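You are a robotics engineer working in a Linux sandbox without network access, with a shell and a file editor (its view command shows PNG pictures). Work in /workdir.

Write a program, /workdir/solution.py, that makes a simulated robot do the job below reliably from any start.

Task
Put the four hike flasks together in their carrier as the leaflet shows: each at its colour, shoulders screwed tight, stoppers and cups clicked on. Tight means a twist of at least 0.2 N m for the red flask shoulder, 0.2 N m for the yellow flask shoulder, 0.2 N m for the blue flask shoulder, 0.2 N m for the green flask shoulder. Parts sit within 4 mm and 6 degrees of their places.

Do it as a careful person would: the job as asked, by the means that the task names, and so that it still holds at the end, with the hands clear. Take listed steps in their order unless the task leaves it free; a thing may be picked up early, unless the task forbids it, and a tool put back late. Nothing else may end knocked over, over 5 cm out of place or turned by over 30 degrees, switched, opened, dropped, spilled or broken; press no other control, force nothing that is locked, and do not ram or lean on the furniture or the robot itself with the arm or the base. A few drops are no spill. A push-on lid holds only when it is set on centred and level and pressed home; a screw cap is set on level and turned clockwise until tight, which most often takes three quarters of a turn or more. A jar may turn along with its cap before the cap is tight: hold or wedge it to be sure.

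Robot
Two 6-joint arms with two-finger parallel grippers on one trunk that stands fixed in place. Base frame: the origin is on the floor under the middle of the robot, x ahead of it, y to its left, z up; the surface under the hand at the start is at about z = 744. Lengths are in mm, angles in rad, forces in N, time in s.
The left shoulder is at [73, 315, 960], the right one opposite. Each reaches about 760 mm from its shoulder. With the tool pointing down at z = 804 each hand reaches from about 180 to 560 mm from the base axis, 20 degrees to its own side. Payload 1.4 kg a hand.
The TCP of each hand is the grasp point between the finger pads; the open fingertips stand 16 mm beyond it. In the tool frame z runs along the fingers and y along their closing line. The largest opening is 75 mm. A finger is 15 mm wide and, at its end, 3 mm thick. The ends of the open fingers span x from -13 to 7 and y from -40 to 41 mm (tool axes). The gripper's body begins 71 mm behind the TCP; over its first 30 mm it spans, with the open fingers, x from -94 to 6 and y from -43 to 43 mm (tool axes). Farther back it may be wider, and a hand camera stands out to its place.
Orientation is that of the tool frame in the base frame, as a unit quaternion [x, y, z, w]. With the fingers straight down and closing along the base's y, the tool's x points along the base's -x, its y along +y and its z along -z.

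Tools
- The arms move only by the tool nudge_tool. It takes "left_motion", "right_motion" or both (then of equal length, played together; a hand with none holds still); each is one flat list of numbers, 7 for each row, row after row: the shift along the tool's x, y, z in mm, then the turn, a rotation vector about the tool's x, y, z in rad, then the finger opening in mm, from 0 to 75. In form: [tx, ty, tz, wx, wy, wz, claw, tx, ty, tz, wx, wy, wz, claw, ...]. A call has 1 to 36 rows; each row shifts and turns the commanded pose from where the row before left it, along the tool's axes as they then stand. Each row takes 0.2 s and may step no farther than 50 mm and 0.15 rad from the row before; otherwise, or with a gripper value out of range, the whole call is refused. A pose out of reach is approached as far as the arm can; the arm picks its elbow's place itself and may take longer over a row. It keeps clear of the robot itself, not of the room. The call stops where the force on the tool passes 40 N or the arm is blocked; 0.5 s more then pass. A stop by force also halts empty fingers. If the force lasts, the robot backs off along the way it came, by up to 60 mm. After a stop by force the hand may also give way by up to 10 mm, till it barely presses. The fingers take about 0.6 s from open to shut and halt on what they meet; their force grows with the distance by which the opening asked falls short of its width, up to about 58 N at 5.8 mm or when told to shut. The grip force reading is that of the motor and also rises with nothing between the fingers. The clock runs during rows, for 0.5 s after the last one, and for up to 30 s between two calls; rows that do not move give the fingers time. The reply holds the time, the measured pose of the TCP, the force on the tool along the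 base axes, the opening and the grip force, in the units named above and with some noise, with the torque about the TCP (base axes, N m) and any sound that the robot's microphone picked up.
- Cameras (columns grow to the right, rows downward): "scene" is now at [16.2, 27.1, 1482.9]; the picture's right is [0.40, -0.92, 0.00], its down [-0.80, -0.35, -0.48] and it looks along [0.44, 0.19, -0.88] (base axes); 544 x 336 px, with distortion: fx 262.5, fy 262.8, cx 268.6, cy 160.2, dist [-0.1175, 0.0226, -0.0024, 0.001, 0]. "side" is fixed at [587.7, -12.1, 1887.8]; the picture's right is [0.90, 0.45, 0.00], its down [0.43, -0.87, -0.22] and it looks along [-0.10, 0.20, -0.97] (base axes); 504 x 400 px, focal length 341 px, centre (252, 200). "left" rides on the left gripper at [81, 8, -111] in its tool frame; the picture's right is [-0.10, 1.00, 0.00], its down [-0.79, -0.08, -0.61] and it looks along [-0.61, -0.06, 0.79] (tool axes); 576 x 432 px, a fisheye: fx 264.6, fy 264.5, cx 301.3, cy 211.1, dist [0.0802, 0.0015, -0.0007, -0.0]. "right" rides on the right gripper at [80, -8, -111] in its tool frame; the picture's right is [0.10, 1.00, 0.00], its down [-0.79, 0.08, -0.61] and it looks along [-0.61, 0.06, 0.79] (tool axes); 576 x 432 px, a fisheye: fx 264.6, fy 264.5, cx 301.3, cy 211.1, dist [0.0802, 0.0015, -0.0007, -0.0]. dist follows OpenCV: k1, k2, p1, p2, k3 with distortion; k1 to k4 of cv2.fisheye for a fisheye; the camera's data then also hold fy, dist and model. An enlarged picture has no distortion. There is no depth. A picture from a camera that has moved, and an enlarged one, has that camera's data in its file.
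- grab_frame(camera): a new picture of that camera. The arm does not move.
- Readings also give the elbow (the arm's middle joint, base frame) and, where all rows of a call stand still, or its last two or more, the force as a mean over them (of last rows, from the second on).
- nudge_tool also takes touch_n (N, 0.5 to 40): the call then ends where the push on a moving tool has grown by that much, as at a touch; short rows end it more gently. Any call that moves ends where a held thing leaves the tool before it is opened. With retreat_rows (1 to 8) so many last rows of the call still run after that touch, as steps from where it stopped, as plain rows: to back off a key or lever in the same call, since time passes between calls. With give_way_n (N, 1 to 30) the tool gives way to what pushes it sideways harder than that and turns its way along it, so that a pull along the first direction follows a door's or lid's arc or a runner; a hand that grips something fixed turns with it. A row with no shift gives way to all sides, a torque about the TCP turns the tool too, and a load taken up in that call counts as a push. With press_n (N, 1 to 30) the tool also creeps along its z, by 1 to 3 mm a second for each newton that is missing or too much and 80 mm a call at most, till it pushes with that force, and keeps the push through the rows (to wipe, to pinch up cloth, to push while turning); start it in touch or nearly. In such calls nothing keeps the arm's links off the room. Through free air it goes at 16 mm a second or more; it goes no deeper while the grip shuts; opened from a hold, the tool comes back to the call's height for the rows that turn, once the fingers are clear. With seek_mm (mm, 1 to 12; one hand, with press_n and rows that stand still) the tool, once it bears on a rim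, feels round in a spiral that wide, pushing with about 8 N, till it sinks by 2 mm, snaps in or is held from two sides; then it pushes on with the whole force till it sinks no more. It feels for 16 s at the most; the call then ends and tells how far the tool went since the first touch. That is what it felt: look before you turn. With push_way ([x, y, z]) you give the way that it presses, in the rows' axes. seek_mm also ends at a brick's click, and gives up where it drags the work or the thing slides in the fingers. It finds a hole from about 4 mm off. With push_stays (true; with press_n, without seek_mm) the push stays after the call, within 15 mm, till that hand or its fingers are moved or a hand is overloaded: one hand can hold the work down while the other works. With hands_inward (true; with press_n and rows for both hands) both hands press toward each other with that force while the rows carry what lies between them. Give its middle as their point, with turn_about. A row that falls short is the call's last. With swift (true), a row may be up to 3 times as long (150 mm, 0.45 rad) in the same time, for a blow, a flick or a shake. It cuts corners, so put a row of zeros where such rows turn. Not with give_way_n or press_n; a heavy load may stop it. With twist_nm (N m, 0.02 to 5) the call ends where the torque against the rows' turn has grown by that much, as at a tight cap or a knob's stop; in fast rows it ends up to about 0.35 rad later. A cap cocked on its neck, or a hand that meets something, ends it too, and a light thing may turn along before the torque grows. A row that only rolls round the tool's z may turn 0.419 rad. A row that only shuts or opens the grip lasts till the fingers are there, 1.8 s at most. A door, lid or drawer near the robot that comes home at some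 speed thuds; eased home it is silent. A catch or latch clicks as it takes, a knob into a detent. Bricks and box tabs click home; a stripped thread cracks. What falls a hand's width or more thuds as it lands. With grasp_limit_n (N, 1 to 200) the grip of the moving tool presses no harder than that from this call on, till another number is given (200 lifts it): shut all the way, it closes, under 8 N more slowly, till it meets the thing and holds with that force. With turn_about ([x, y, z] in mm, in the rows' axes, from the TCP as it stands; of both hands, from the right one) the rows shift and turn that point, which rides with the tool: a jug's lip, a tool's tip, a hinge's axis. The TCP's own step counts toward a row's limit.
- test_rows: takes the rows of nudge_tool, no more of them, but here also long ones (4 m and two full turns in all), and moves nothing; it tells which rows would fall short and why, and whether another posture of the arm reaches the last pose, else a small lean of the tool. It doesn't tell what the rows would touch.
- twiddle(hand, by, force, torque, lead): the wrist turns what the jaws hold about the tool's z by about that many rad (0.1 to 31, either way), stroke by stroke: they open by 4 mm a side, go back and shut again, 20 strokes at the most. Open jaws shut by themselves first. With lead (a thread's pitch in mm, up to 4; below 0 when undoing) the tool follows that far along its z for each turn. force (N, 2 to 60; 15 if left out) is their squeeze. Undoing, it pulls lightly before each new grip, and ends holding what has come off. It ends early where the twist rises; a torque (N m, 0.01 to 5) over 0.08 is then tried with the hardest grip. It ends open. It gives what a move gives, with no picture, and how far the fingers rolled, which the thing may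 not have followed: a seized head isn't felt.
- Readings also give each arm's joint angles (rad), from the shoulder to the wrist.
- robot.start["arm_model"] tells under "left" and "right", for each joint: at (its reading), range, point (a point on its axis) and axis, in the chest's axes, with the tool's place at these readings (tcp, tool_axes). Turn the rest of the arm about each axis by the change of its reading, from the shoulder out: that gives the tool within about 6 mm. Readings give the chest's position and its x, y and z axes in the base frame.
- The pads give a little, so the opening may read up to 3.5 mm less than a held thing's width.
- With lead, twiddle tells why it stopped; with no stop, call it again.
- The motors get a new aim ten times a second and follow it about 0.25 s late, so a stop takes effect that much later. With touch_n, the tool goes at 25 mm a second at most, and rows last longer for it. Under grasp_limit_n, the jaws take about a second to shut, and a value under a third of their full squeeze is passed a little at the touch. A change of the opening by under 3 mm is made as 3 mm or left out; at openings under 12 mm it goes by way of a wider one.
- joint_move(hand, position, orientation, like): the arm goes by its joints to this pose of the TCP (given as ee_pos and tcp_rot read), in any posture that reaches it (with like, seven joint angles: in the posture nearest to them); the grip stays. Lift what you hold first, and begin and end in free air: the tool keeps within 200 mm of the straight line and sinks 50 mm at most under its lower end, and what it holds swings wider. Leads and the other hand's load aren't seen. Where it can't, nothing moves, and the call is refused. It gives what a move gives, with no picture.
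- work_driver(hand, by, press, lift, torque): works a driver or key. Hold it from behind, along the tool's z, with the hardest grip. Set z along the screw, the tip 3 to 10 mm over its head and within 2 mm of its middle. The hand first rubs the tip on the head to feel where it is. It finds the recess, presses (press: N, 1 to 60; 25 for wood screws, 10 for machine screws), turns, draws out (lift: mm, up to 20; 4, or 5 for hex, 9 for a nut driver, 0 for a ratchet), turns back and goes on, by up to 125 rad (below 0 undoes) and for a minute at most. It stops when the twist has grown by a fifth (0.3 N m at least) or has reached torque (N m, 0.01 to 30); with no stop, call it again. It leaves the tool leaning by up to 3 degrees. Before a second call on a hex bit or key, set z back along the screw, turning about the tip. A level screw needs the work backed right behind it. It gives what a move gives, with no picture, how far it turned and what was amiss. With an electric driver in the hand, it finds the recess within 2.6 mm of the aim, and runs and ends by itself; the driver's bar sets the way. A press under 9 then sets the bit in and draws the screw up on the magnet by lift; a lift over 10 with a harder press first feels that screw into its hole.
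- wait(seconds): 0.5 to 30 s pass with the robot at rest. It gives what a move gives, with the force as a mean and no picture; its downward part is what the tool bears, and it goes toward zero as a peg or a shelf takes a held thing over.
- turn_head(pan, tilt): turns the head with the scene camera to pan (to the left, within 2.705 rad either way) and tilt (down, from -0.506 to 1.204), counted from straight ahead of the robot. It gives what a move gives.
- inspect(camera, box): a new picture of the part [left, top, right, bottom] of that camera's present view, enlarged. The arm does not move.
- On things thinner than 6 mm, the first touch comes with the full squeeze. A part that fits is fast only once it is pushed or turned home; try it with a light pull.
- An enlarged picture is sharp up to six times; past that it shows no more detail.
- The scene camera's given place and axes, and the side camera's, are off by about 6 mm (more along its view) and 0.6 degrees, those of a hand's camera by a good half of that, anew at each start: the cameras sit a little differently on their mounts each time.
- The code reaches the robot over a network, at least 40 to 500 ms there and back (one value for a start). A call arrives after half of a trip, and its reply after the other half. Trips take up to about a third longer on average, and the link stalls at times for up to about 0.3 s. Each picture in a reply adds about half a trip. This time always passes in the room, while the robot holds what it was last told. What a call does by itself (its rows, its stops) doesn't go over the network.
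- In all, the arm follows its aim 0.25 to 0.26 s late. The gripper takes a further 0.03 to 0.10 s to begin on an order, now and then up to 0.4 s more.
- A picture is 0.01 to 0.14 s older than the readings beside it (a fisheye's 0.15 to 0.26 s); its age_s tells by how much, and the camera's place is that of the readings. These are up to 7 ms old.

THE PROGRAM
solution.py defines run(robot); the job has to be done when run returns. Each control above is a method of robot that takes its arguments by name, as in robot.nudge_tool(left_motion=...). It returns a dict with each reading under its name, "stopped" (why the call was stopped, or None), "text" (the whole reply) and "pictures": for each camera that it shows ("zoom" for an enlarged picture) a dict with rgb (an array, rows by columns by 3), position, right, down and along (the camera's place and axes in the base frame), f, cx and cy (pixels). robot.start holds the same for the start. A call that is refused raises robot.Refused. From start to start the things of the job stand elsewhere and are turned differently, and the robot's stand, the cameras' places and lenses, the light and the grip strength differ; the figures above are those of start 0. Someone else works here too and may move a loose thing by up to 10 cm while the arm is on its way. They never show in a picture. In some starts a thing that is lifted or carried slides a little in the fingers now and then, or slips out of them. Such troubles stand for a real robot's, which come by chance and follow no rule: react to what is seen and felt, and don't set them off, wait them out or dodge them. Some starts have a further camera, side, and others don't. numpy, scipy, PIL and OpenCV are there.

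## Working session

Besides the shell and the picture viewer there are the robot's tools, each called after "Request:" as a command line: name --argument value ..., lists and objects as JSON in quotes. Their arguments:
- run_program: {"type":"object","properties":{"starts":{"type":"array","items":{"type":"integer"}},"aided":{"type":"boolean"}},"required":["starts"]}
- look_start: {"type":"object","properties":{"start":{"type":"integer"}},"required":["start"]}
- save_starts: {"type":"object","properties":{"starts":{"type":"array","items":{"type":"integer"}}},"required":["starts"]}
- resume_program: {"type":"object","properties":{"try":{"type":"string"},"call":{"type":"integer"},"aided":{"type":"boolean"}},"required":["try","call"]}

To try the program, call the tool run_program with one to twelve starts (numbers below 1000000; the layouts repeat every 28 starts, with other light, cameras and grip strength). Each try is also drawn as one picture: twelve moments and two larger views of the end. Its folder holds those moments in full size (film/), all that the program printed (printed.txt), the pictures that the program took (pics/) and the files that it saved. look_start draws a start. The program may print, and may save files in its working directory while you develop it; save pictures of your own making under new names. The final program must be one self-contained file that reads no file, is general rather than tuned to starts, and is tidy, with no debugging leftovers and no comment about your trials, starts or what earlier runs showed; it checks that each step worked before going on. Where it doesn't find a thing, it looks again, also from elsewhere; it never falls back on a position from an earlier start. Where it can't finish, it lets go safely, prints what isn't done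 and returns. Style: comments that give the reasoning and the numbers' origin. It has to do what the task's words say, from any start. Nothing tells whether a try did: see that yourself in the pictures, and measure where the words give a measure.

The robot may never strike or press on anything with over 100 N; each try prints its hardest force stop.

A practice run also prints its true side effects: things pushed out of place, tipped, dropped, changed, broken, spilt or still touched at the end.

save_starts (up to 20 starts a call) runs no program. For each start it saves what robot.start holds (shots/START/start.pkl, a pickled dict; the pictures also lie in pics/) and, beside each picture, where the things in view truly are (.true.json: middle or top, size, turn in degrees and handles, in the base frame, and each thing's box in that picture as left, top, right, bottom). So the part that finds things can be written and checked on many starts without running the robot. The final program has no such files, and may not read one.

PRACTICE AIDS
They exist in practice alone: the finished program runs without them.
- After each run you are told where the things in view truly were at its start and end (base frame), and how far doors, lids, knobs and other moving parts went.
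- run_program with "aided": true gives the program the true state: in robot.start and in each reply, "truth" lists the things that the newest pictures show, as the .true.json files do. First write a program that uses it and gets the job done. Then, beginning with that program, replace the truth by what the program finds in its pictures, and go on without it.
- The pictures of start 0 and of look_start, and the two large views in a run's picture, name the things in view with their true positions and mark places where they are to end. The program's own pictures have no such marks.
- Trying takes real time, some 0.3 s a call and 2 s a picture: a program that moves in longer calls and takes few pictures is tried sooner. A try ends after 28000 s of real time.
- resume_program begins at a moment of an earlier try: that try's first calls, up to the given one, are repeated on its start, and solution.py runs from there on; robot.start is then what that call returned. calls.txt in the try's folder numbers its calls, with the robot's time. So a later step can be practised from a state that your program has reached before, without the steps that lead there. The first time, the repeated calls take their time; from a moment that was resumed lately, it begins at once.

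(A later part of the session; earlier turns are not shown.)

Request:
run_program --starts '[19,20,21,22,23]'

```text
start 19: the program ran to its end; ended at 4339 s after 1827 calls; force stops 0; side effects: none; picture: runs/050_start19/film.png
truly, at the start (base frame, mm): flask carrier middle [642.0, 168.0, 759.0], turned 98.0 degrees; red flask case middle [735.0, 553.0, 802.0], turned 115.0 degrees; flask liner middle [524.0, -225.0, 812.0], turned 28.0 degrees; yellow flask case middle [501.0, 334.0, 802.0], turned 10.0 degrees; flask liner middle [691.0, -200.0, 812.0], turned 72.0 degrees; blue flask case middle [497.0, 485.0, 802.0], turned -123.0 degrees; flask liner middle [699.0, -313.0, 812.0], turned -155.0 degrees; green flask case middle [601.0, 484.0, 802.0], turned -123.0 degrees; flask liner middle [488.0, -13.0, 812.0], turned -139.0 degrees; red flask shoulder middle [359.0, 408.0, 759.0], turned -84.0 degrees; flask stopper middle [482.0, 257.0, 754.0], turned -92.0 degrees; red flask cup middle [452.0, -328.0, 763.0], turned 55.0 degrees; yellow flask shoulder middle [358.0, 231.0, 759.0], turned -1.0 degrees; flask stopper middle [461.0, 203.0, 754.0], turned 121.0 degrees; yellow flask cup middle [372.0, -127.0, 763.0], turned -134.0 degrees; blue flask shoulder middle [467.0, 584.0, 759.0], turned -98.0 degrees
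truly, at the end (base frame, mm): flask carrier middle [642.0, 168.0, 759.0], turned 98.0 degrees; red flask case middle [647.0, 47.0, 809.0], turned 40.0 degrees; flask liner middle [636.0, 126.0, 824.0], turned -103.0 degrees; yellow flask case middle [636.0, 127.0, 809.0], turned -119.0 degrees; flask liner middle [614.0, 286.0, 824.0], turned 3.0 degrees; blue flask case middle [626.0, 206.0, 809.0], turned 44.0 degrees; flask liner middle [625.0, 206.0, 824.0], turned 92.0 degrees; green flask case middle [615.0, 286.0, 809.0], turned 58.0 degrees; flask liner middle [647.0, 47.0, 824.0], turned 168.0 degrees; red flask shoulder middle [647.0, 47.0, 879.0], turned 167.0 degrees; flask stopper middle [647.0, 47.0, 898.0], turned -82.0 degrees; red flask cup middle [647.0, 47.0, 900.0], turned 93.0 degrees; yellow flask shoulder middle [636.0, 127.0, 879.0], turned -132.0 degrees; flask stopper middle [636.0, 126.0, 898.0], turned 135.0 degrees; yellow flask cup middle [636.0, 127.0, 900.0], turned -74.0 degrees; blue flask shoulder middle [626.0, 206.0, 879.0], turned 57.0 degrees
The green shoulder is tightened with 0.47 N m.
The blue shoulder is tightened with 0.46 N m.
The yellow shoulder is tightened with 0.44 N m.
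Mishap: none of the parts that are due can be found and reached.
Mishap: the red shoulder sits awkwardly in the fingers.
The red shoulder is tightened with 0.52 N m.
Mishap: the stopper is no longer where it was.
Mishap: the stopper is no longer where it was.
Mishap: the stopper did not click.
The red flask is done.
The yellow flask is done.
The blue flask is done.
The green flask is done.

start 20: the program ran to its end; ended at 3269 s after 1163 calls; force stops 0; side effects: none; picture: runs/050_start20/film.png
truly, at the start (base frame, mm): flask carrier middle [579.0, 141.0, 770.0], turned -88.0 degrees; red flask case middle [421.0, 591.0, 812.0], turned 139.0 degrees; flask liner middle [569.0, -90.0, 823.0], turned 107.0 degrees; yellow flask case middle [748.0, 487.0, 812.0], turned 169.0 degrees; flask liner middle [622.0, -276.0, 823.0], turned 135.0 degrees; blue flask case middle [721.0, 374.0, 812.0], turned -131.0 degrees; flask liner middle [479.0, -154.0, 823.0], turned 49.0 degrees; green flask case middle [662.0, 582.0, 812.0], turned 112.0 degrees; flask liner middle [450.0, -251.0, 823.0], turned 96.0 degrees; red flask shoulder middle [393.0, 405.0, 770.0], turned 101.0 degrees; flask stopper middle [476.0, 238.0, 765.0], turned 172.0 degrees; red flask cup middle [357.0, -338.0, 773.0], turned 73.0 degrees; yellow flask shoulder middle [362.0, 172.0, 770.0], turned -30.0 degrees; flask stopper middle [446.0, 155.0, 765.0], turned -94.0 degrees; yellow flask cup middle [376.0, -151.0, 773.0], turned 65.0 degrees; blue flask shoulder middle [363.0, 495.0, 770.0], turned 87.0 degrees
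truly, at the end (base frame, mm): flask carrier middle [578.0, 141.0, 770.0], turned -88.0 degrees; red flask case middle [583.0, 262.0, 819.0], turned -70.0 degrees; flask liner middle [586.0, 181.0, 835.0], turned -61.0 degrees; yellow flask case middle [586.0, 182.0, 819.0], turned -80.0 degrees; flask liner middle [583.0, 262.0, 835.0], turned 34.0 degrees; blue flask case middle [590.0, 101.0, 819.0], turned 78.0 degrees; flask liner middle [590.0, 101.0, 835.0], turned -38.0 degrees; green flask case middle [592.0, 21.0, 819.0], turned -26.0 degrees; flask liner middle [593.0, 22.0, 835.0], turned 33.0 degrees; red flask shoulder middle [583.0, 262.0, 890.0], turned -95.0 degrees; flask stopper middle [593.0, 22.0, 909.0], turned 148.0 degrees; red flask cup middle [583.0, 262.0, 911.0], turned 123.0 degrees; yellow flask shoulder middle [586.0, 182.0, 890.0], turned 175.0 degrees; flask stopper middle [590.0, 101.0, 909.0], turned -71.0 degrees; yellow flask cup middle [586.0, 182.0, 911.0], turned 94.0 degrees; blue flask shoulder middle [590.0, 101.0, 890.0], turned -75.0 degrees
The red shoulder is tightened with 0.52 N m.
The yellow shoulder is tightened with 0.45 N m.
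The blue shoulder is tightened with 0.48 N m.
The green shoulder is tightened with 0.45 N m.
The red flask is done.
The yellow flask is done.
The blue flask is done.
The green flask is done.

start 21: the program ran to its end; ended at 3013 s after 1126 calls; force stops 0; side effects: none; picture: runs/050_start21/film.png
truly, at the start (base frame, mm): flask carrier middle [579.0, 171.0, 758.0], turned -91.0 degrees; red flask case middle [370.0, 595.0, 801.0], turned -127.0 degrees; flask liner middle [695.0, -197.0, 811.0], turned 44.0 degrees; yellow flask case middle [728.0, 555.0, 801.0], turned 92.0 degrees; flask liner middle [575.0, -236.0, 811.0], turned -136.0 degrees; blue flask case middle [663.0, 697.0, 801.0], turned 154.0 degrees; flask liner middle [531.0, -108.0, 811.0], turned 58.0 degrees; green flask case middle [629.0, 501.0, 801.0], turned -33.0 degrees; flask liner middle [482.0, -221.0, 811.0], turned 58.0 degrees; red flask shoulder middle [492.0, 529.0, 758.0], turned -99.0 degrees; flask stopper middle [414.0, 218.0, 753.0], turned -30.0 degrees; red flask cup middle [388.0, -180.0, 762.0], turned 73.0 degrees; yellow flask shoulder middle [400.0, 310.0, 758.0], turned -158.0 degrees; flask stopper middle [475.0, 283.0, 753.0], turned -107.0 degrees; yellow flask cup middle [388.0, -60.0, 762.0], turned -48.0 degrees; blue flask shoulder middle [549.0, 609.0, 758.0], turned 86.0 degrees
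truly, at the end (base frame, mm): flask carrier middle [578.0, 171.0, 758.0], turned -91.0 degrees; red flask case middle [590.0, 292.0, 808.0], turned 90.0 degrees; flask liner middle [589.0, 212.0, 823.0], turned 7.0 degrees; yellow flask case middle [590.0, 211.0, 808.0], turned 1.0 degrees; flask liner middle [590.0, 292.0, 823.0], turned -175.0 degrees; blue flask case middle [587.0, 131.0, 808.0], turned -48.0 degrees; flask liner middle [585.0, 52.0, 823.0], turned -52.0 degrees; green flask case middle [586.0, 51.0, 808.0], turned 153.0 degrees; flask liner middle [587.0, 131.0, 823.0], turned -26.0 degrees; red flask shoulder middle [590.0, 292.0, 879.0], turned 137.0 degrees; flask stopper middle [585.0, 52.0, 898.0], turned -43.0 degrees; red flask cup middle [590.0, 292.0, 899.0], turned 133.0 degrees; yellow flask shoulder middle [590.0, 211.0, 879.0], turned 83.0 degrees; flask stopper middle [590.0, 292.0, 898.0], turned -105.0 degrees; yellow flask cup middle [590.0, 211.0, 899.0], turned -37.0 degrees; blue flask shoulder middle [587.0, 131.0, 879.0], turned -73.0 degrees
The red shoulder is tightened with 0.53 N m.
The yellow shoulder is tightened with 0.40 N m.
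The blue shoulder is tightened with 0.48 N m.
The green shoulder is tightened with 0.57 N m.
Mishap: the left arm stopped in row 16 (left hand): the arm was blocked; the commanded pose is now the measured one.
The red flask is done.
The yellow flask is done.
The blue flask is done.
The green flask is done.

start 22: the program ran to its end; ended at 2641 s after 1125 calls; force stops 0; side effects: none; picture: runs/050_start22/film.png
truly, at the start (base frame, mm): flask carrier middle [543.0, 215.0, 760.0], turned -96.0 degrees; red flask case middle [577.0, 437.0, 803.0], turned -125.0 degrees; flask liner middle [653.0, 128.0, 813.0], turned 68.0 degrees; yellow flask case middle [564.0, 562.0, 803.0], turned -63.0 degrees; flask liner middle [581.0, -231.0, 813.0], turned -126.0 degrees; blue flask case middle [538.0, 749.0, 803.0], turned -108.0 degrees; flask liner middle [468.0, -61.0, 813.0], turned -164.0 degrees; green flask case middle [694.0, 666.0, 803.0], turned -8.0 degrees; flask liner middle [576.0, -56.0, 813.0], turned 76.0 degrees; red flask shoulder middle [423.0, 545.0, 760.0], turned -178.0 degrees; flask stopper middle [453.0, 372.0, 755.0], turned -105.0 degrees; red flask cup middle [251.0, -133.0, 764.0], turned 144.0 degrees; yellow flask shoulder middle [375.0, 301.0, 760.0], turned -96.0 degrees; flask stopper middle [445.0, 283.0, 755.0], turned -81.0 degrees; yellow flask cup middle [371.0, 52.0, 764.0], turned -91.0 degrees; blue flask shoulder middle [371.0, 698.0, 760.0], turned -66.0 degrees
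truly, at the end (base frame, mm): flask carrier middle [543.0, 215.0, 760.0], turned -96.0 degrees; red flask case middle [564.0, 333.0, 810.0], turned -134.0 degrees; flask liner middle [653.0, 128.0, 813.0], turned 68.0 degrees; yellow flask case middle [556.0, 254.0, 810.0], turned -57.0 degrees; flask liner middle [581.0, -231.0, 813.0], turned -126.0 degrees; blue flask case middle [548.0, 174.0, 810.0], turned -127.0 degrees; flask liner middle [369.0, -81.0, 813.0], turned 175.0 degrees; green flask case middle [541.0, 94.0, 810.0], turned 163.0 degrees; flask liner middle [576.0, -56.0, 813.0], turned 76.0 degrees; red flask shoulder middle [421.0, 546.0, 760.0], turned -178.0 degrees; flask stopper middle [433.0, 342.0, 755.0], turned -113.0 degrees; red flask cup middle [251.0, -133.0, 764.0], turned 144.0 degrees; yellow flask shoulder middle [375.0, 301.0, 760.0], turned -96.0 degrees; flask stopper middle [445.0, 283.0, 755.0], turned -81.0 degrees; yellow flask cup middle [371.0, 52.0, 764.0], turned -91.0 degrees; blue flask shoulder middle [371.0, 698.0, 760.0], turned -66.0 degrees
Mishap: the left arm stopped in row 8 (left hand): the held thing left the tool; the commanded pose is now the measured one.
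Mishap: the left arm does not get to [ 531.  102. 1027.].
Mishap: the liner does not go into the green flask.
Mishap: the liner does not go into the green flask.
Mishap: the left arm does not get to [ 537.   94. 1029.].
Mishap: the liner does not go into the green flask.
Mishap: the liner does not go into the green flask.
Mishap: the liner does not go into the green flask.
The red flask still lacks: liner, shoulder, stopper, cup.
The yellow flask still lacks: liner, shoulder, stopper, cup.
The blue flask still lacks: liner, shoulder, stopper, cup.
The green flask still lacks: liner, shoulder, stopper, cup.

start 23: the program ran to its end; ended at 2522 s after 940 calls; force stops 0; side effects: none; picture: runs/050_start23/film.png
truly, at the start (base frame, mm): flask carrier middle [465.0, 140.0, 763.0], turned -89.0 degrees; red flask case middle [476.0, 451.0, 805.0], turned -178.0 degrees; flask liner middle [650.0, -206.0, 816.0], turned -82.0 degrees; yellow flask case middle [600.0, 571.0, 805.0], turned 80.0 degrees; flask liner middle [511.0, -155.0, 816.0], turned 19.0 degrees; blue flask case middle [424.0, 560.0, 805.0], turned 6.0 degrees; flask liner middle [570.0, 130.0, 816.0], turned 25.0 degrees; green flask case middle [567.0, 308.0, 805.0], turned -11.0 degrees; flask liner middle [606.0, -131.0, 816.0], turned -113.0 degrees; red flask shoulder middle [365.0, 424.0, 763.0], turned -8.0 degrees; flask stopper middle [370.0, 278.0, 758.0], turned -82.0 degrees; red flask cup middle [412.0, -147.0, 766.0], turned 43.0 degrees; yellow flask shoulder middle [264.0, 213.0, 763.0], turned -114.0 degrees; flask stopper middle [341.0, 191.0, 758.0], turned -91.0 degrees; yellow flask cup middle [248.0, -158.0, 766.0], turned -81.0 degrees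; blue flask shoulder middle [317.0, 569.0, 763.0], turned -36.0 degrees
truly, at the end (base frame, mm): flask carrier middle [465.0, 140.0, 763.0], turned -90.0 degrees; red flask case middle [474.0, 260.0, 812.0], turned -29.0 degrees; flask liner middle [473.0, 260.0, 828.0], turned 123.0 degrees; yellow flask case middle [474.0, 181.0, 812.0], turned -131.0 degrees; flask liner middle [474.0, 101.0, 828.0], turned 166.0 degrees; blue flask case middle [474.0, 100.0, 812.0], turned 105.0 degrees; flask liner middle [475.0, 20.0, 828.0], turned 160.0 degrees; green flask case middle [475.0, 21.0, 812.0], turned 85.0 degrees; flask liner middle [475.0, 181.0, 828.0], turned 141.0 degrees; red flask shoulder middle [474.0, 260.0, 883.0], turned 112.0 degrees; red flask cup middle [474.0, 260.0, 904.0], turned 49.0 degrees; yellow flask shoulder middle [474.0, 181.0, 883.0], turned 133.0 degrees; yellow flask cup middle [474.0, 181.0, 904.0], turned -69.0 degrees; blue flask shoulder middle [474.0, 100.0, 883.0], turned 30.0 degrees; flask stopper middle [475.0, 181.0, 902.0], turned -129.0 degrees; blue flask cup middle [474.0, 100.0, 904.0], turned -62.0 degrees
The red shoulder is tightened with 0.42 N m.
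The blue shoulder is tightened with 0.50 N m.
The yellow shoulder is tightened with 0.48 N m.
The green shoulder is tightened with 0.45 N m.
Mishap: the stopper is no longer where it was.
The red flask is done.
The yellow flask is done.
The blue flask is done.
The green flask is done.
```

```bash
cd /workdir; ls; ls runs/050_start22 | head; cat runs/050_start22/printed.txt; wc -l src/*.py; ls runs/050_start22/pics | wc -l
```

```text
dev
pics
runs
shots
solution.py
src
start0
calls.txt
film
film.png
pics
printed.txt
solution.py
Mishap: the left arm stopped in row 8 (left hand): the held thing left the tool; the commanded pose is now the measured one.
Mishap: the left arm does not get to [ 531.  102. 1027.].
Mishap: the liner does not go into the green flask.
Mishap: the liner does not go into the green flask.
Mishap: the left arm does not get to [ 537.   94. 1029.].
Mishap: the liner does not go into the green flask.
Mishap: the liner does not go into the green flask.
Mishap: the liner does not go into the green flask.
The red flask still lacks: liner, shoulder, stopper, cup.
The yellow flask still lacks: liner, shoulder, stopper, cup.
The blue flask still lacks: liner, shoulder, stopper, cup.
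The green flask still lacks: liner, shoulder, stopper, cup.
   136 src/a_geometry.py
   202 src/b_shapes.py
   207 src/c_vision.py
   397 src/d_world.py
   203 src/e_arm.py
   259 src/f_plan.py
   232 src/g_sight.py
   434 src/h_job.py
  2070 total
700
```

```bash
cd /workdir; ls runs/050_start22/*.png runs/050_start22/film; tail -60 runs/050_start22/calls.txt | cut -c1-220
```

```text
runs/050_start22/film.png

runs/050_start22/film:
00_0s.png
01_77s.png
02_135s.png
03_254s.png
04_392s.png
05_627s.png
06_921s.png
07_1137s.png
08_1402s.png
09_1815s.png
10_2234s.png
11_2641s.png
1066 2515.8 s grab_frame
1067 2519.6 s nudge_tool
1068 2519.8 s grab_frame
1069 2525.6 s nudge_tool
1070 2529.5 s nudge_tool
1071 2531.0 s nudge_tool
1072 2532.7 s nudge_tool
1073 2532.8 s grab_frame
1074 2536.7 s nudge_tool
1075 2540.2 s nudge_tool
1076 2540.3 s grab_frame
1077 2544.2 s nudge_tool
1078 2544.4 s grab_frame
1079 2550.2 s nudge_tool
1080 2554.2 s nudge_tool
1081 2555.7 s nudge_tool
1082 2557.4 s nudge_tool
1083 2557.6 s grab_frame
1084 2561.4 s nudge_tool
1085 2561.6 s grab_frame
1086 2567.4 s nudge_tool
1087 2571.3 s nudge_tool
1088 2572.8 s nudge_tool
1089 2574.5 s nudge_tool
1090 2574.6 s grab_frame
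1091 2578.4 s nudge_tool
1092 2578.6 s grab_frame
1093 2584.4 s nudge_tool
1094 2588.3 s nudge_tool
1095 2589.8 s nudge_tool
1096 2591.5 s nudge_tool
1097 2592.8 s joint_move
1098 2596.9 s nudge_tool
1099 2597.0 s grab_frame
1100 2599.3 s nudge_tool
1101 2602.8 s nudge_tool
1102 2606.4 s nudge_tool
1103 2606.6 s grab_frame
1104 2610.4 s nudge_tool
1105 2610.6 s grab_frame
1106 2615.6 s nudge_tool
1107 2617.1 s nudge_tool
1108 2619.0 s nudge_tool
1109 2621.1 s nudge_tool
1110 2621.3 s grab_frame
1111 2623.1 s nudge_tool
1112 2625.4 s nudge_tool
1113 2626.3 s joint_move
1114 2634.2 s nudge_tool
1115 2637.6 s nudge_tool
1116 2638.8 s turn_head
1117 2639.0 s inspect
1118 2639.2 s inspect
1119 2639.5 s inspect
1120 2639.8 s inspect
1121 2640.1 s inspect
1122 2640.3 s inspect
1123 2640.6 s inspect
1124 2640.8 s inspect
1125 2641.1 s inspect
```

View /workdir/runs/050_start22/film.png

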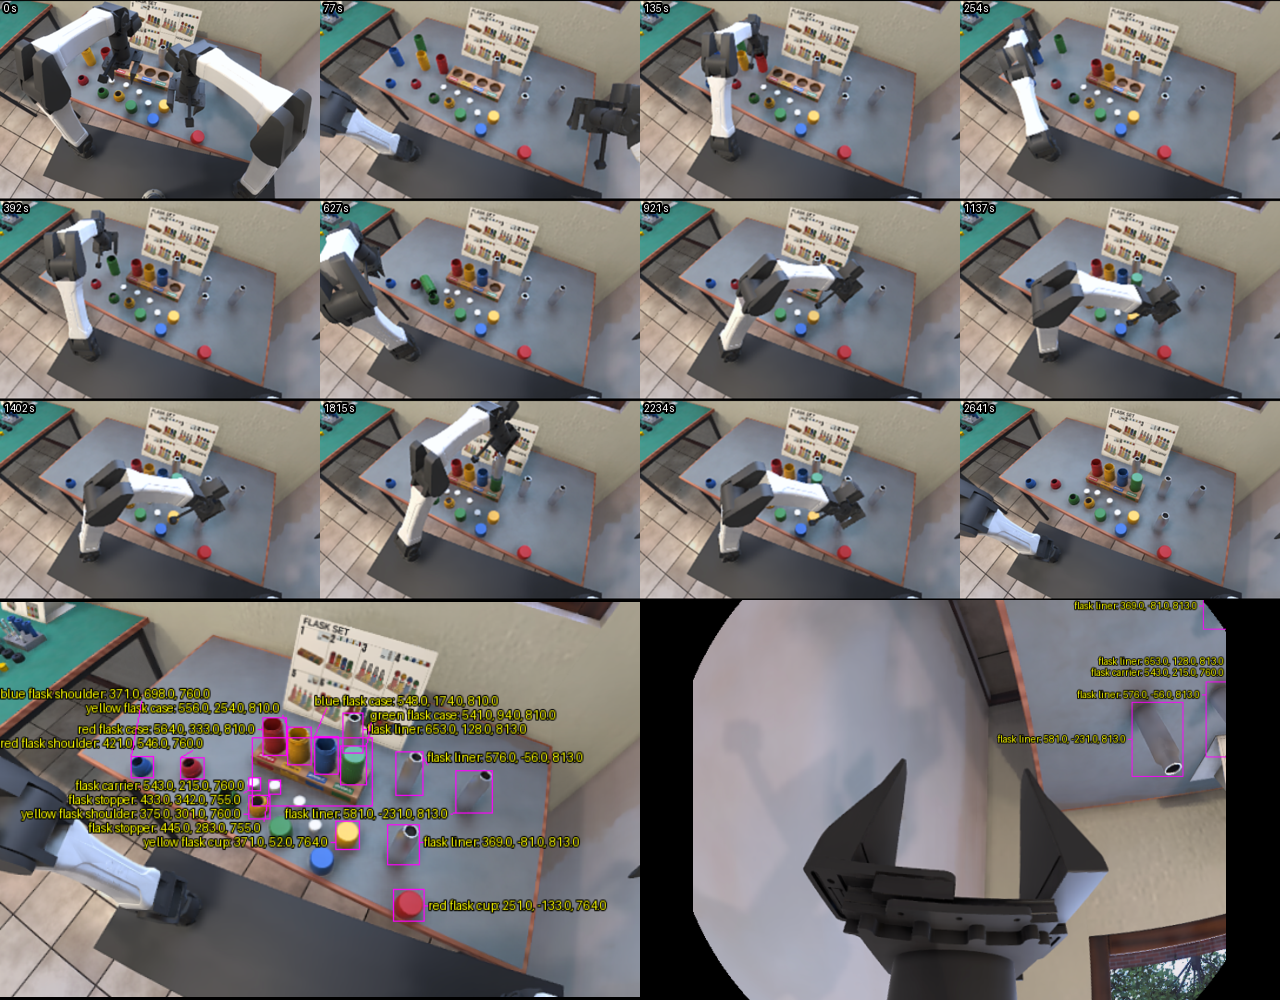

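```bash
cd /workdir; cat src/h_job.py
```

```text
# ---------------------------------------------------------------------------- the job

IN_HAND = np.array([1.0, 0.4, 1.0, 0.006, 0.012, 0.006])  # doubt of a part just taken (tool axes)
SLIDE = np.array([4.0, 0.4, 4.0, 0.01, 0.1, 0.01])        # of one that has slid in the fingers
IN_FLASK = np.array([0.5, 0.5, 0.3, 0.003, 0.003, 0])     # and of one that sits in its flask
TIGHT = 0.28     # N m: the 0.2 that are asked for, and twice the scatter of the reading
THREAD = 13.0    # rad from setting a shoulder on till it begins to get tight, slip included
LIGHT_PUSH, HARD_PUSH = 8, 28  # N on a shoulder while it runs down, and to tighten it
SEATED = 2.5     # mm that a part may be off its seat: the 4 that are allowed, less the doubt


class Flask:
    """A well of the carrier, with the parts that are done in it."""

    def __init__(self, world, colour):
        self.carrier, self.colour, self.parts = world.carrier, colour, []
        self.turned, self.drags = 0.0, []  # its shoulder's light strokes: their sum and torques

    def due(self):
        """The kind of part that comes next."""
        return [*STEPS, None][len(self.parts)]

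    def place(self, height):
        """An upright pose this far above the well's floor, on the case's axis if that is in."""
        point = carry(self.carrier.pose(), WELLS[self.colour] + height * UP)
        if self.parts:
            point[:2] = carry(self.parts[0].pose(), height * UP)[:2]
        return frame(place=point)

    def miss(self, part):
        """How far the part's foot is beside its seat, and how far above it."""
        miss = part.pose()[:3, 3] - self.place(STEPS[part.kind].seat)[:3, 3]
        return np.linalg.norm(miss[:2]), miss[2]

    def height_of(self, part):
        return STEPS[part.kind].seat + self.miss(part)[1]

    def holder(self):
        """What the next part rides on. A case has some play in its well, and takes all along."""
        return self.parts[0] if self.parts else self.carrier

    def has_in_mouth(self, part):
        """Whether the part is set in or on, but not yet done."""
        return (bool(part.parent) and part.kind == self.due() and stands(part.pose())
                and self.miss(part)[0] < 10 and self.height_of(part) < STEPS[part.kind].rest + 8)

    def loosen(self):
        self.holder().loosen(1 if self.parts else 0)

    def centre(self, part, height, doubt):
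        """The part is in the mouth, which centres it, at a height that is in doubt."""
        place = self.place(max(height, STEPS[part.kind].seat))
        part.put(self.holder(), place, IN_FLASK + (0, 0, doubt, 0, 0, 0))
        self.loosen()

    def add(self, part):
        self.centre(part, STEPS[part.kind].seat, 0)
        self.parts.append(part)


class Job:
    """The steps of the work, each with its check."""

    def __init__(self, robot):
        self.rig = Rig(robot)
        self.world, self.sight = self.rig.world, Sight(self.rig)
        self.flasks = [Flask(self.world, colour) for colour in COLOURS]
        self.table_edges = None

    def seats(self, part):
        """Where the part would rest in each flask that is ready for one of its kind."""
        return [flask.place(STEPS[part.kind].rest) for flask in self.flasks
                if flask.due() == part.kind and not any(map(flask.has_in_mouth, self.world.parts))]

    def survey(self, _):
        self.sight.find_lost(self.seats, untouched=True)
        if not self.world.carrier.parent:
            raise Mishap("the carrier is not to be seen")
        # Between the things that stand on it, there is surely table.
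        self.table_edges = ConvexHull([thing.pose()[:2, 3]
                                       for thing in self.world.known()]).equations

    def free_places(self, part, leans, count):
        """Poses for the part at so many points of the table: with much room around them, away
        from the table's edges, and where both arms work well."""
        shape = part.shape
        spots = np.array(box(range(260, 560, 15), range(-250, 660, 15),
                             [self.world.table.pose()[2, 3]]))
        inside = -(spots[:, :2] @ self.table_edges[:, :2].T + self.table_edges[:, 2]).max(axis=1)
        room = np.minimum(self.world.room(spots + 10 * UP, part) - shape.radius, inside + 15)
        merit = np.minimum(room, 70) - 0.12 * np.linalg.norm(spots[:, :2] - (370, 30), axis=1)
        chosen, places = [], []
        for spot in spots[room > 15][np.argsort(-merit[room > 15])]:
            if len(chosen) < count and all(np.linalg.norm(spot - other) > 70 for other in chosen):
                poses = [shifted(stance(shape, *lean), spot) for lean in leans]
                poses = [pose for pose in poses
                         if self.world.room(part.spine(pose), part).min() > shape.radius + 12]
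                chosen += [spot] * bool(poses)
                places += poses
        return places

    def stops(self, part, may_lie):
        """The places where the part may stand, and those where it may lie, on its way."""
        lying = box(HEADINGS[::6], part.shape.leans[:1]) if may_lie else []
        return self.free_places(part, [(0, 0)], 8), self.free_places(part, lying, 6)

    def holds(self, arm, part):
        """All parts are at least half as wide as their widest place wherever they are held."""
        return arm.opening == 0 and part.shape.radius < arm.hand.width < 2 * part.shape.radius + 4

    def grip_on(self, arm, part):
        """How the hand holds the part, with the heading taken out."""
        return holding(np.eye(4), inverse(part.pose()) @ arm.hand.pose(), np.eye(4))

    def take(self, move):
        """Grip the part where it is."""
        arm, part, leeway = move.arm, move.part, STEPS[move.part.kind].leeway
        arm.opening = opening_for(part)

        def sighted():
            self.sight.confirm(arm, part)
            tool = holding(part.pose(), move.grip, move.tool)
            return shifted(tool, Room(arm.hand, arm.opening).lift(tool) * UP)

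        leeway = leeway if stands(part.pose()) else 2
        self.rig.travel(arm, backed_off(move.tool, part.shape, part.pose()))
        tool = sighted()
        arm.settle(backed_off(tool, part.shape, part.pose()), 3, 3 * leeway + 3)
        arm.line(shifted(tool, 3 * UP))
        arm.settle(tool, 2, leeway)
        tool = sighted()
        if not arm.is_at(tool, 2.5, leeway + 0.5):
            arm.settle(tool, 2, leeway)
        self.close_on(arm, part)

    def close_on(self, arm, part):
        hand = arm.hand
        own, point = inverse(hand.pose()) @ part.pose(), pinched(hand.pose(), part.pose())
        arm.fingers(0)
        if not self.holds(arm, part):
            self.sight.doubted.add(part)
            raise Mishap(f"the fingers closed to {hand.width} mm on the {part}")
        # The pads centre the part between them, and turn it parallel to them.
        turn = np.cross(own[:3, 2], unit(own[:3, 2] * (1, 0, 1)))
        own = twist(np.r_[0, -carry(own, point)[1], 0, turn], carry(own, point)) @ own
        part.attach(hand, hand.pose() @ own, IN_HAND, point)

    def measure_held(self, arm, part):
        """Look how the part sits in the fingers now, as it may have slid. Gives the grip."""
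        picture, matches = self.sight.look(arm)
        if not self.holds(arm, part):
            raise Mishap(f"the {part} has left the fingers")
        unslid = self.world.covariance.copy()
        part.doubt(SLIDE if matches[part].good else 2.5 * SLIDE)
        slid = self.world.match(picture, arm.hand.camera, part)
        if slid.good and slid.score > matches[part].score + 0.12:
            slid.accept()
        else:
            self.world.covariance = unslid
        return inverse(part.pose()) @ arm.hand.pose()

    def line_up(self, arm, part, place, like):
        """Bring the held part exactly to the place, which is a function as each look refines it."""
        for _ in range(4):
            grip = self.measure_held(arm, part)
            miss = part.pose()[:3, 3] - place()[:3, 3]
            if np.linalg.norm(miss[:2]) < 1.3 and abs(miss[2]) < 5:
                break
            tool = holding(place(), grip, like)
            if not arm.is_at(tool, 8, 8):
                arm.line(shifted(tool, 4 * UP))
            arm.settle(tool, 1.2, 4.5)
        return grip

    def carry_to(self, arm, part, flask, place, final):
        """Carry the held part to above the place. Gives the tool's pose for leaving it there."""
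        step = STEPS[part.kind]
        cost, tool = Planner([arm], part, flask).leaving(arm, self.grip_on(arm, part), place, final)
        if cost == np.inf:
            raise Mishap(f"the {part} sits awkwardly in the fingers")
        self.rig.travel(arm, shifted(tool, (ARRIVE + final * (step.mouth - step.seat)) * UP))
        part.doubt(IN_HAND * (1, 0, 1, 0, 1, 0))
        return tool

    def let_go(self, arm, part):
        """Open the fingers and draw them back, evenly on both sides of the part."""
        arm.fingers(opening_for(part))
        tool, pose = arm.hand.pose(), part.pose()
        aside = (carry(pose, pinched(tool, pose)) - tool[:3, 3]) @ tool[:3, 1]
        try:
            arm.line(backed_off(shifted(tool, aside * tool[:3, 1]), part.shape, pose))
        except Mishap:
            arm.back_out()

    def set_down(self, arm, part, flask, place):
        tool = self.carry_to(arm, part, flask, place, False)
        grip = self.line_up(arm, part, lambda: shifted(place, HOVER * UP), tool)
        arm.shake(arm.joints_for(holding(shifted(place, -5 * UP), grip, tool)) + arm.sag, 6)
        arm.relax()
        aside = (part.middle() - carry(place, part.shape.middle)) * (1, 1, 0)
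        part.put(self.world.table, shifted(place, aside), FIXED)
        part.loosen(3)
        self.let_go(arm, part)
        self.sight.confirm(arm, part)

    def insert(self, arm, part, flask):
        """Lower the held part into or onto the flask, till it rests there."""
        step = STEPS[part.kind]
        tool = self.carry_to(arm, part, flask, flask.place(step.seat), True)
        flask.loosen()
        self.sight.confirm_carrier(arm)

        def tool_at(height):
            return holding(flask.place(height), grip, tool)

        def sinks(offset):
            entered = step.mouth - 14
            arm.shake(arm.joints_for(shifted(tool_at(entered), offset)) + arm.sag, 10)
            if flask.height_of(part) > step.mouth - 6:  # a stretched arm has more friction
                arm.push(4, strength=1.9)
            if flask.height_of(part) < step.mouth - 6:
                if entered - step.rest > 20:
                    arm.line(tool_at(step.rest + 10), 0.2)
                arm.shake(arm.joints_for(tool_at(step.rest - 3)) + arm.sag, 8)
                arm.push(4, strength=1.5)
            return flask.height_of(part) < step.rest + 3 or "snap" in self.rig.heard

        # The camera is least sure along its view, so further tries go nearer and farther first.
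        ahead, aside = np.cross(tool[:3, 1], UP), tool[:3, 1]
        for offset in (0 * ahead, 3 * ahead, -3 * ahead, 2.5 * aside, -2.5 * aside):
            grip = self.line_up(arm, part,
                                lambda: shifted(flask.place(step.mouth + HOVER), offset), tool)
            rests = False
            try:
                rests = sinks(offset)
            finally:
                if not rests:  # whatever comes next, the only way out is straight up
                    arm.relax()
                    arm.line(tool_at(step.mouth + HOVER))
            if rests:
                return
        raise Mishap(f"the {part} does not go into the {flask.colour} flask")

    def click_on(self, arm, part):
        """Press ever harder till the part snaps home. Push fits take up to about 25 N."""
        for force in (12, 19, 25, 30, 34):
            if "snap" in self.rig.heard:
                return
            arm.push(force)
        if "snap" not in self.rig.heard:
            raise Mishap(f"the {part} did not click")

    def twist_on(self, arm, axis):
        """The torque that resisted a clockwise turn about this upright axis as the last move
        ended. It is read at once, as the work creeps and so takes it off within a second."""
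        reply, lever = self.rig.reply, (arm.hand.pose()[:3, 3] - axis) / 1000
        return reply[arm.side + "_torque"][2] + np.cross(lever, reply[arm.side + "_wrist_force"])[2]

    def screw(self, arm, part, flask):
        """Turn the shoulder clockwise, stroke by stroke, till it is tight.

        For the last strokes, a hard push wedges the case on the floor of its well. That holds
        about 0.02 N m for each newton, and then slips, so the thread cannot be overdone. The
        arm's own friction is in the torque reading, too: the light strokes tell how much."""
        step = STEPS["shoulder"]
        grip = grip_at(step.grip, np.arctan2(-arm.hand.pose()[2, 0], -arm.hand.pose()[2, 2]))
        room = Room(arm.hand, OPEN, flask.parts)
        _, first, last = best_stroke(room.costs(part.shape, flask.place(step.seat), grip, HOVER))

        def tool_at(heading):
            return flask.place(flask.height_of(part)) @ frame(about(2, heading)) @ grip

        def swing(end, force):
            start = bearing(arm.hand.pose()[:3, 1] @ about(2, end + np.pi / 2)) + end
            arm.follow([arm.joints_for(tool_at(at)) for at in np.linspace(start, end, 13)[1:]],
                       force=force)
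            return start - end

        def take_again(heading):
            arm.relax()
            flask.centre(part, flask.height_of(part), 1.5)
            arm.fingers(OPEN)
            arm.anchor()
            swing(heading, 0)
            self.sight.look(arm)
            arm.settle(tool_at(heading), 2, step.leeway)
            self.close_on(arm, part)

        def tighten():
            take_again(min(first, last + 0.7))
            swing(last, HARD_PUSH)
            return self.twist_on(arm, part.middle()) - np.median(flask.drags)

        flask.turned += swing(last, LIGHT_PUSH)
        limit = max(flask.turned, THREAD) + 0.6 * THREAD
        while flask.turned < limit:
            take_again(first)
            flask.turned += swing(last, LIGHT_PUSH)
            flask.drags.append(self.twist_on(arm, part.middle()))
            # A stroke may end just as the thread takes up, so a second one has to bear it out.
            if flask.turned > THREAD and tighten() > TIGHT and (torque := tighten()) > TIGHT:
                print(f"The {part} is tightened with {torque:.2f} N m.")
                return
        raise Mishap(f"the {part} does not get tight")

    def carry_out(self, move, flask):
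        """Make the move. If the part can be fastened with this grip, fasten it and check it."""
        arm, part = move.arm, move.part
        in_mouth = move.final and flask.has_in_mouth(part)
        finishes = fastens(part, move.grip)
        self.take(move)
        if not in_mouth:
            self.rig.heard, flask.turned = "", 0.0
            arm.line(shifted(arm.hand.pose(), ARRIVE * UP))
            if not move.final:
                return self.set_down(arm, part, flask, move.place)
            self.insert(arm, part, flask)
        try:
            if part.kind == "shoulder" and finishes:
                self.screw(arm, part, flask)
            elif part.kind in ("stopper", "cup"):
                self.click_on(arm, part)
        finally:
            arm.relax()
            flask.centre(part, flask.height_of(part), 2)
            self.let_go(arm, part)
        match = self.sight.look(arm)[1][part]
        if match.gone:
            part.parent = None
        if match.gone or (finishes and flask.miss(part)[1] > SEATED):
            raise Mishap(f"the {part} does not sit right")
        if finishes:
            flask.add(part)

    def put_away(self, arm, part):
        """Set the held part down where that is easiest, upright if it can be done."""
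        flask, grip = self.flasks[0], self.grip_on(arm, part)
        planner = Planner([arm], part, flask)
        self.set_down(arm, part, flask, min(
            itertools.chain(*self.stops(part, True)),
            key=lambda place: planner.leaving(arm, grip, place, False)[0] - 20 * stands(place)))

    def recover(self):
        """Get both hands empty and clear after a mishap."""
        for arm in self.rig.arms:
            arm.hand.snags.append(arm.hand.pose())
            for part in self.world.parts:
                if part.parent is arm.hand and not self.holds(arm, part):
                    part.parent = None
                    self.rig.call("wait", seconds=5)  # till it has stopped rolling
                elif part.parent is arm.hand:
                    self.put_away(arm, part)
            if not arm.parked:
                arm.back_out()

    def attempt(self, action, tries):
        """Do something, and after a mishap clear the hands and do it anew. True once it is done."""
        for earlier in range(tries):
            try:
                if earlier:
                    self.recover()
                action(earlier)
                return True
            except Mishap as mishap:
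                print(f"Mishap: {mishap}.")
        return False

    def easiest(self, pairs):
        """The easiest move for these pairs of part and flask, and the flask that it is for."""
        best = Move(np.inf), None
        for detours, good_enough in ((False, 9), (True, 12)):
            for part, flask in pairs:
                move = Planner(self.rig.arms, part, flask).next_move(
                    *self.stops(part, not stands(part.pose())) if detours else ())
                best = min(best, (move, flask), key=lambda choice: choice[0].cost)
                if detours and best[0].cost < good_enough:
                    break
            if best[0].cost < good_enough:
                break
        return best

    def choose(self, pairs):
        """What is begun comes first, then what has fallen, as that may be in the way."""
        begun = [(part, flask) for part, flask in pairs if flask.has_in_mouth(part)]
        # Like parts go to the far wells first, so that the arm need not reach over neighbours.
        farthest = max((flask for _, flask in pairs),
                       key=lambda flask: np.linalg.norm(flask.place(0)[:3, 3] - ARM_BASE["left"]))
        pairs = [(part, flask) for part, flask in pairs
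                 if part.parent and (part.colour in COLOURS or flask is farthest)]
        fallen = [(part, flask) for part, flask in pairs if not stands(part.pose())]
        for group in (begun, fallen, [pair for pair in pairs if pair not in fallen]):
            move, flask = self.easiest(group)
            if move.cost < np.inf:
                return move, flask
        raise Mishap("none of the parts that are due can be found and reached")

    def fit_one(self, kind, earlier):
        """Give one more of the flasks that are ready for it its part of this kind."""
        done = [part for flask in self.flasks for part in flask.parts]
        pairs = [(part, flask) for part in self.world.parts for flask in self.flasks
                 if part.kind == kind == flask.due() and part not in done
                 and part.colour in (flask.colour, "grey")]
        if earlier:
            self.sight.find_lost(self.seats)
        for _ in range(6):
            move, flask = self.choose(pairs)
            self.carry_out(move, flask)
            if move.part in flask.parts:
                return
        raise Mishap(f"setting down does not make any {kind} easier to take")

    def stand_clear(self, _):
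        """Park the arms, and see that no flask has lost its top."""
        picture = self.sight.overview(HEAD_PANS[0])
        for flask in self.flasks:
            if flask.parts and self.world.match(picture, self.world.head, flask.parts[-1]).gone:
                flask.parts.pop()

    def do(self):
        if self.attempt(self.survey, 3):
            for kind, _ in box(STEPS, self.flasks):
                if not self.attempt(functools.partial(self.fit_one, kind), 7):
                    self.attempt(lambda _: self.recover(), 2)
                    break
        self.attempt(self.stand_clear, 3)


def run(robot):
    job = Job(robot)
    job.do()
    for flask in job.flasks:
        missing = list(STEPS)[len(flask.parts):]
        print(f"The {flask.colour} flask", "still lacks: " + ", ".join(missing) + "."
              if missing else "is done.")
```

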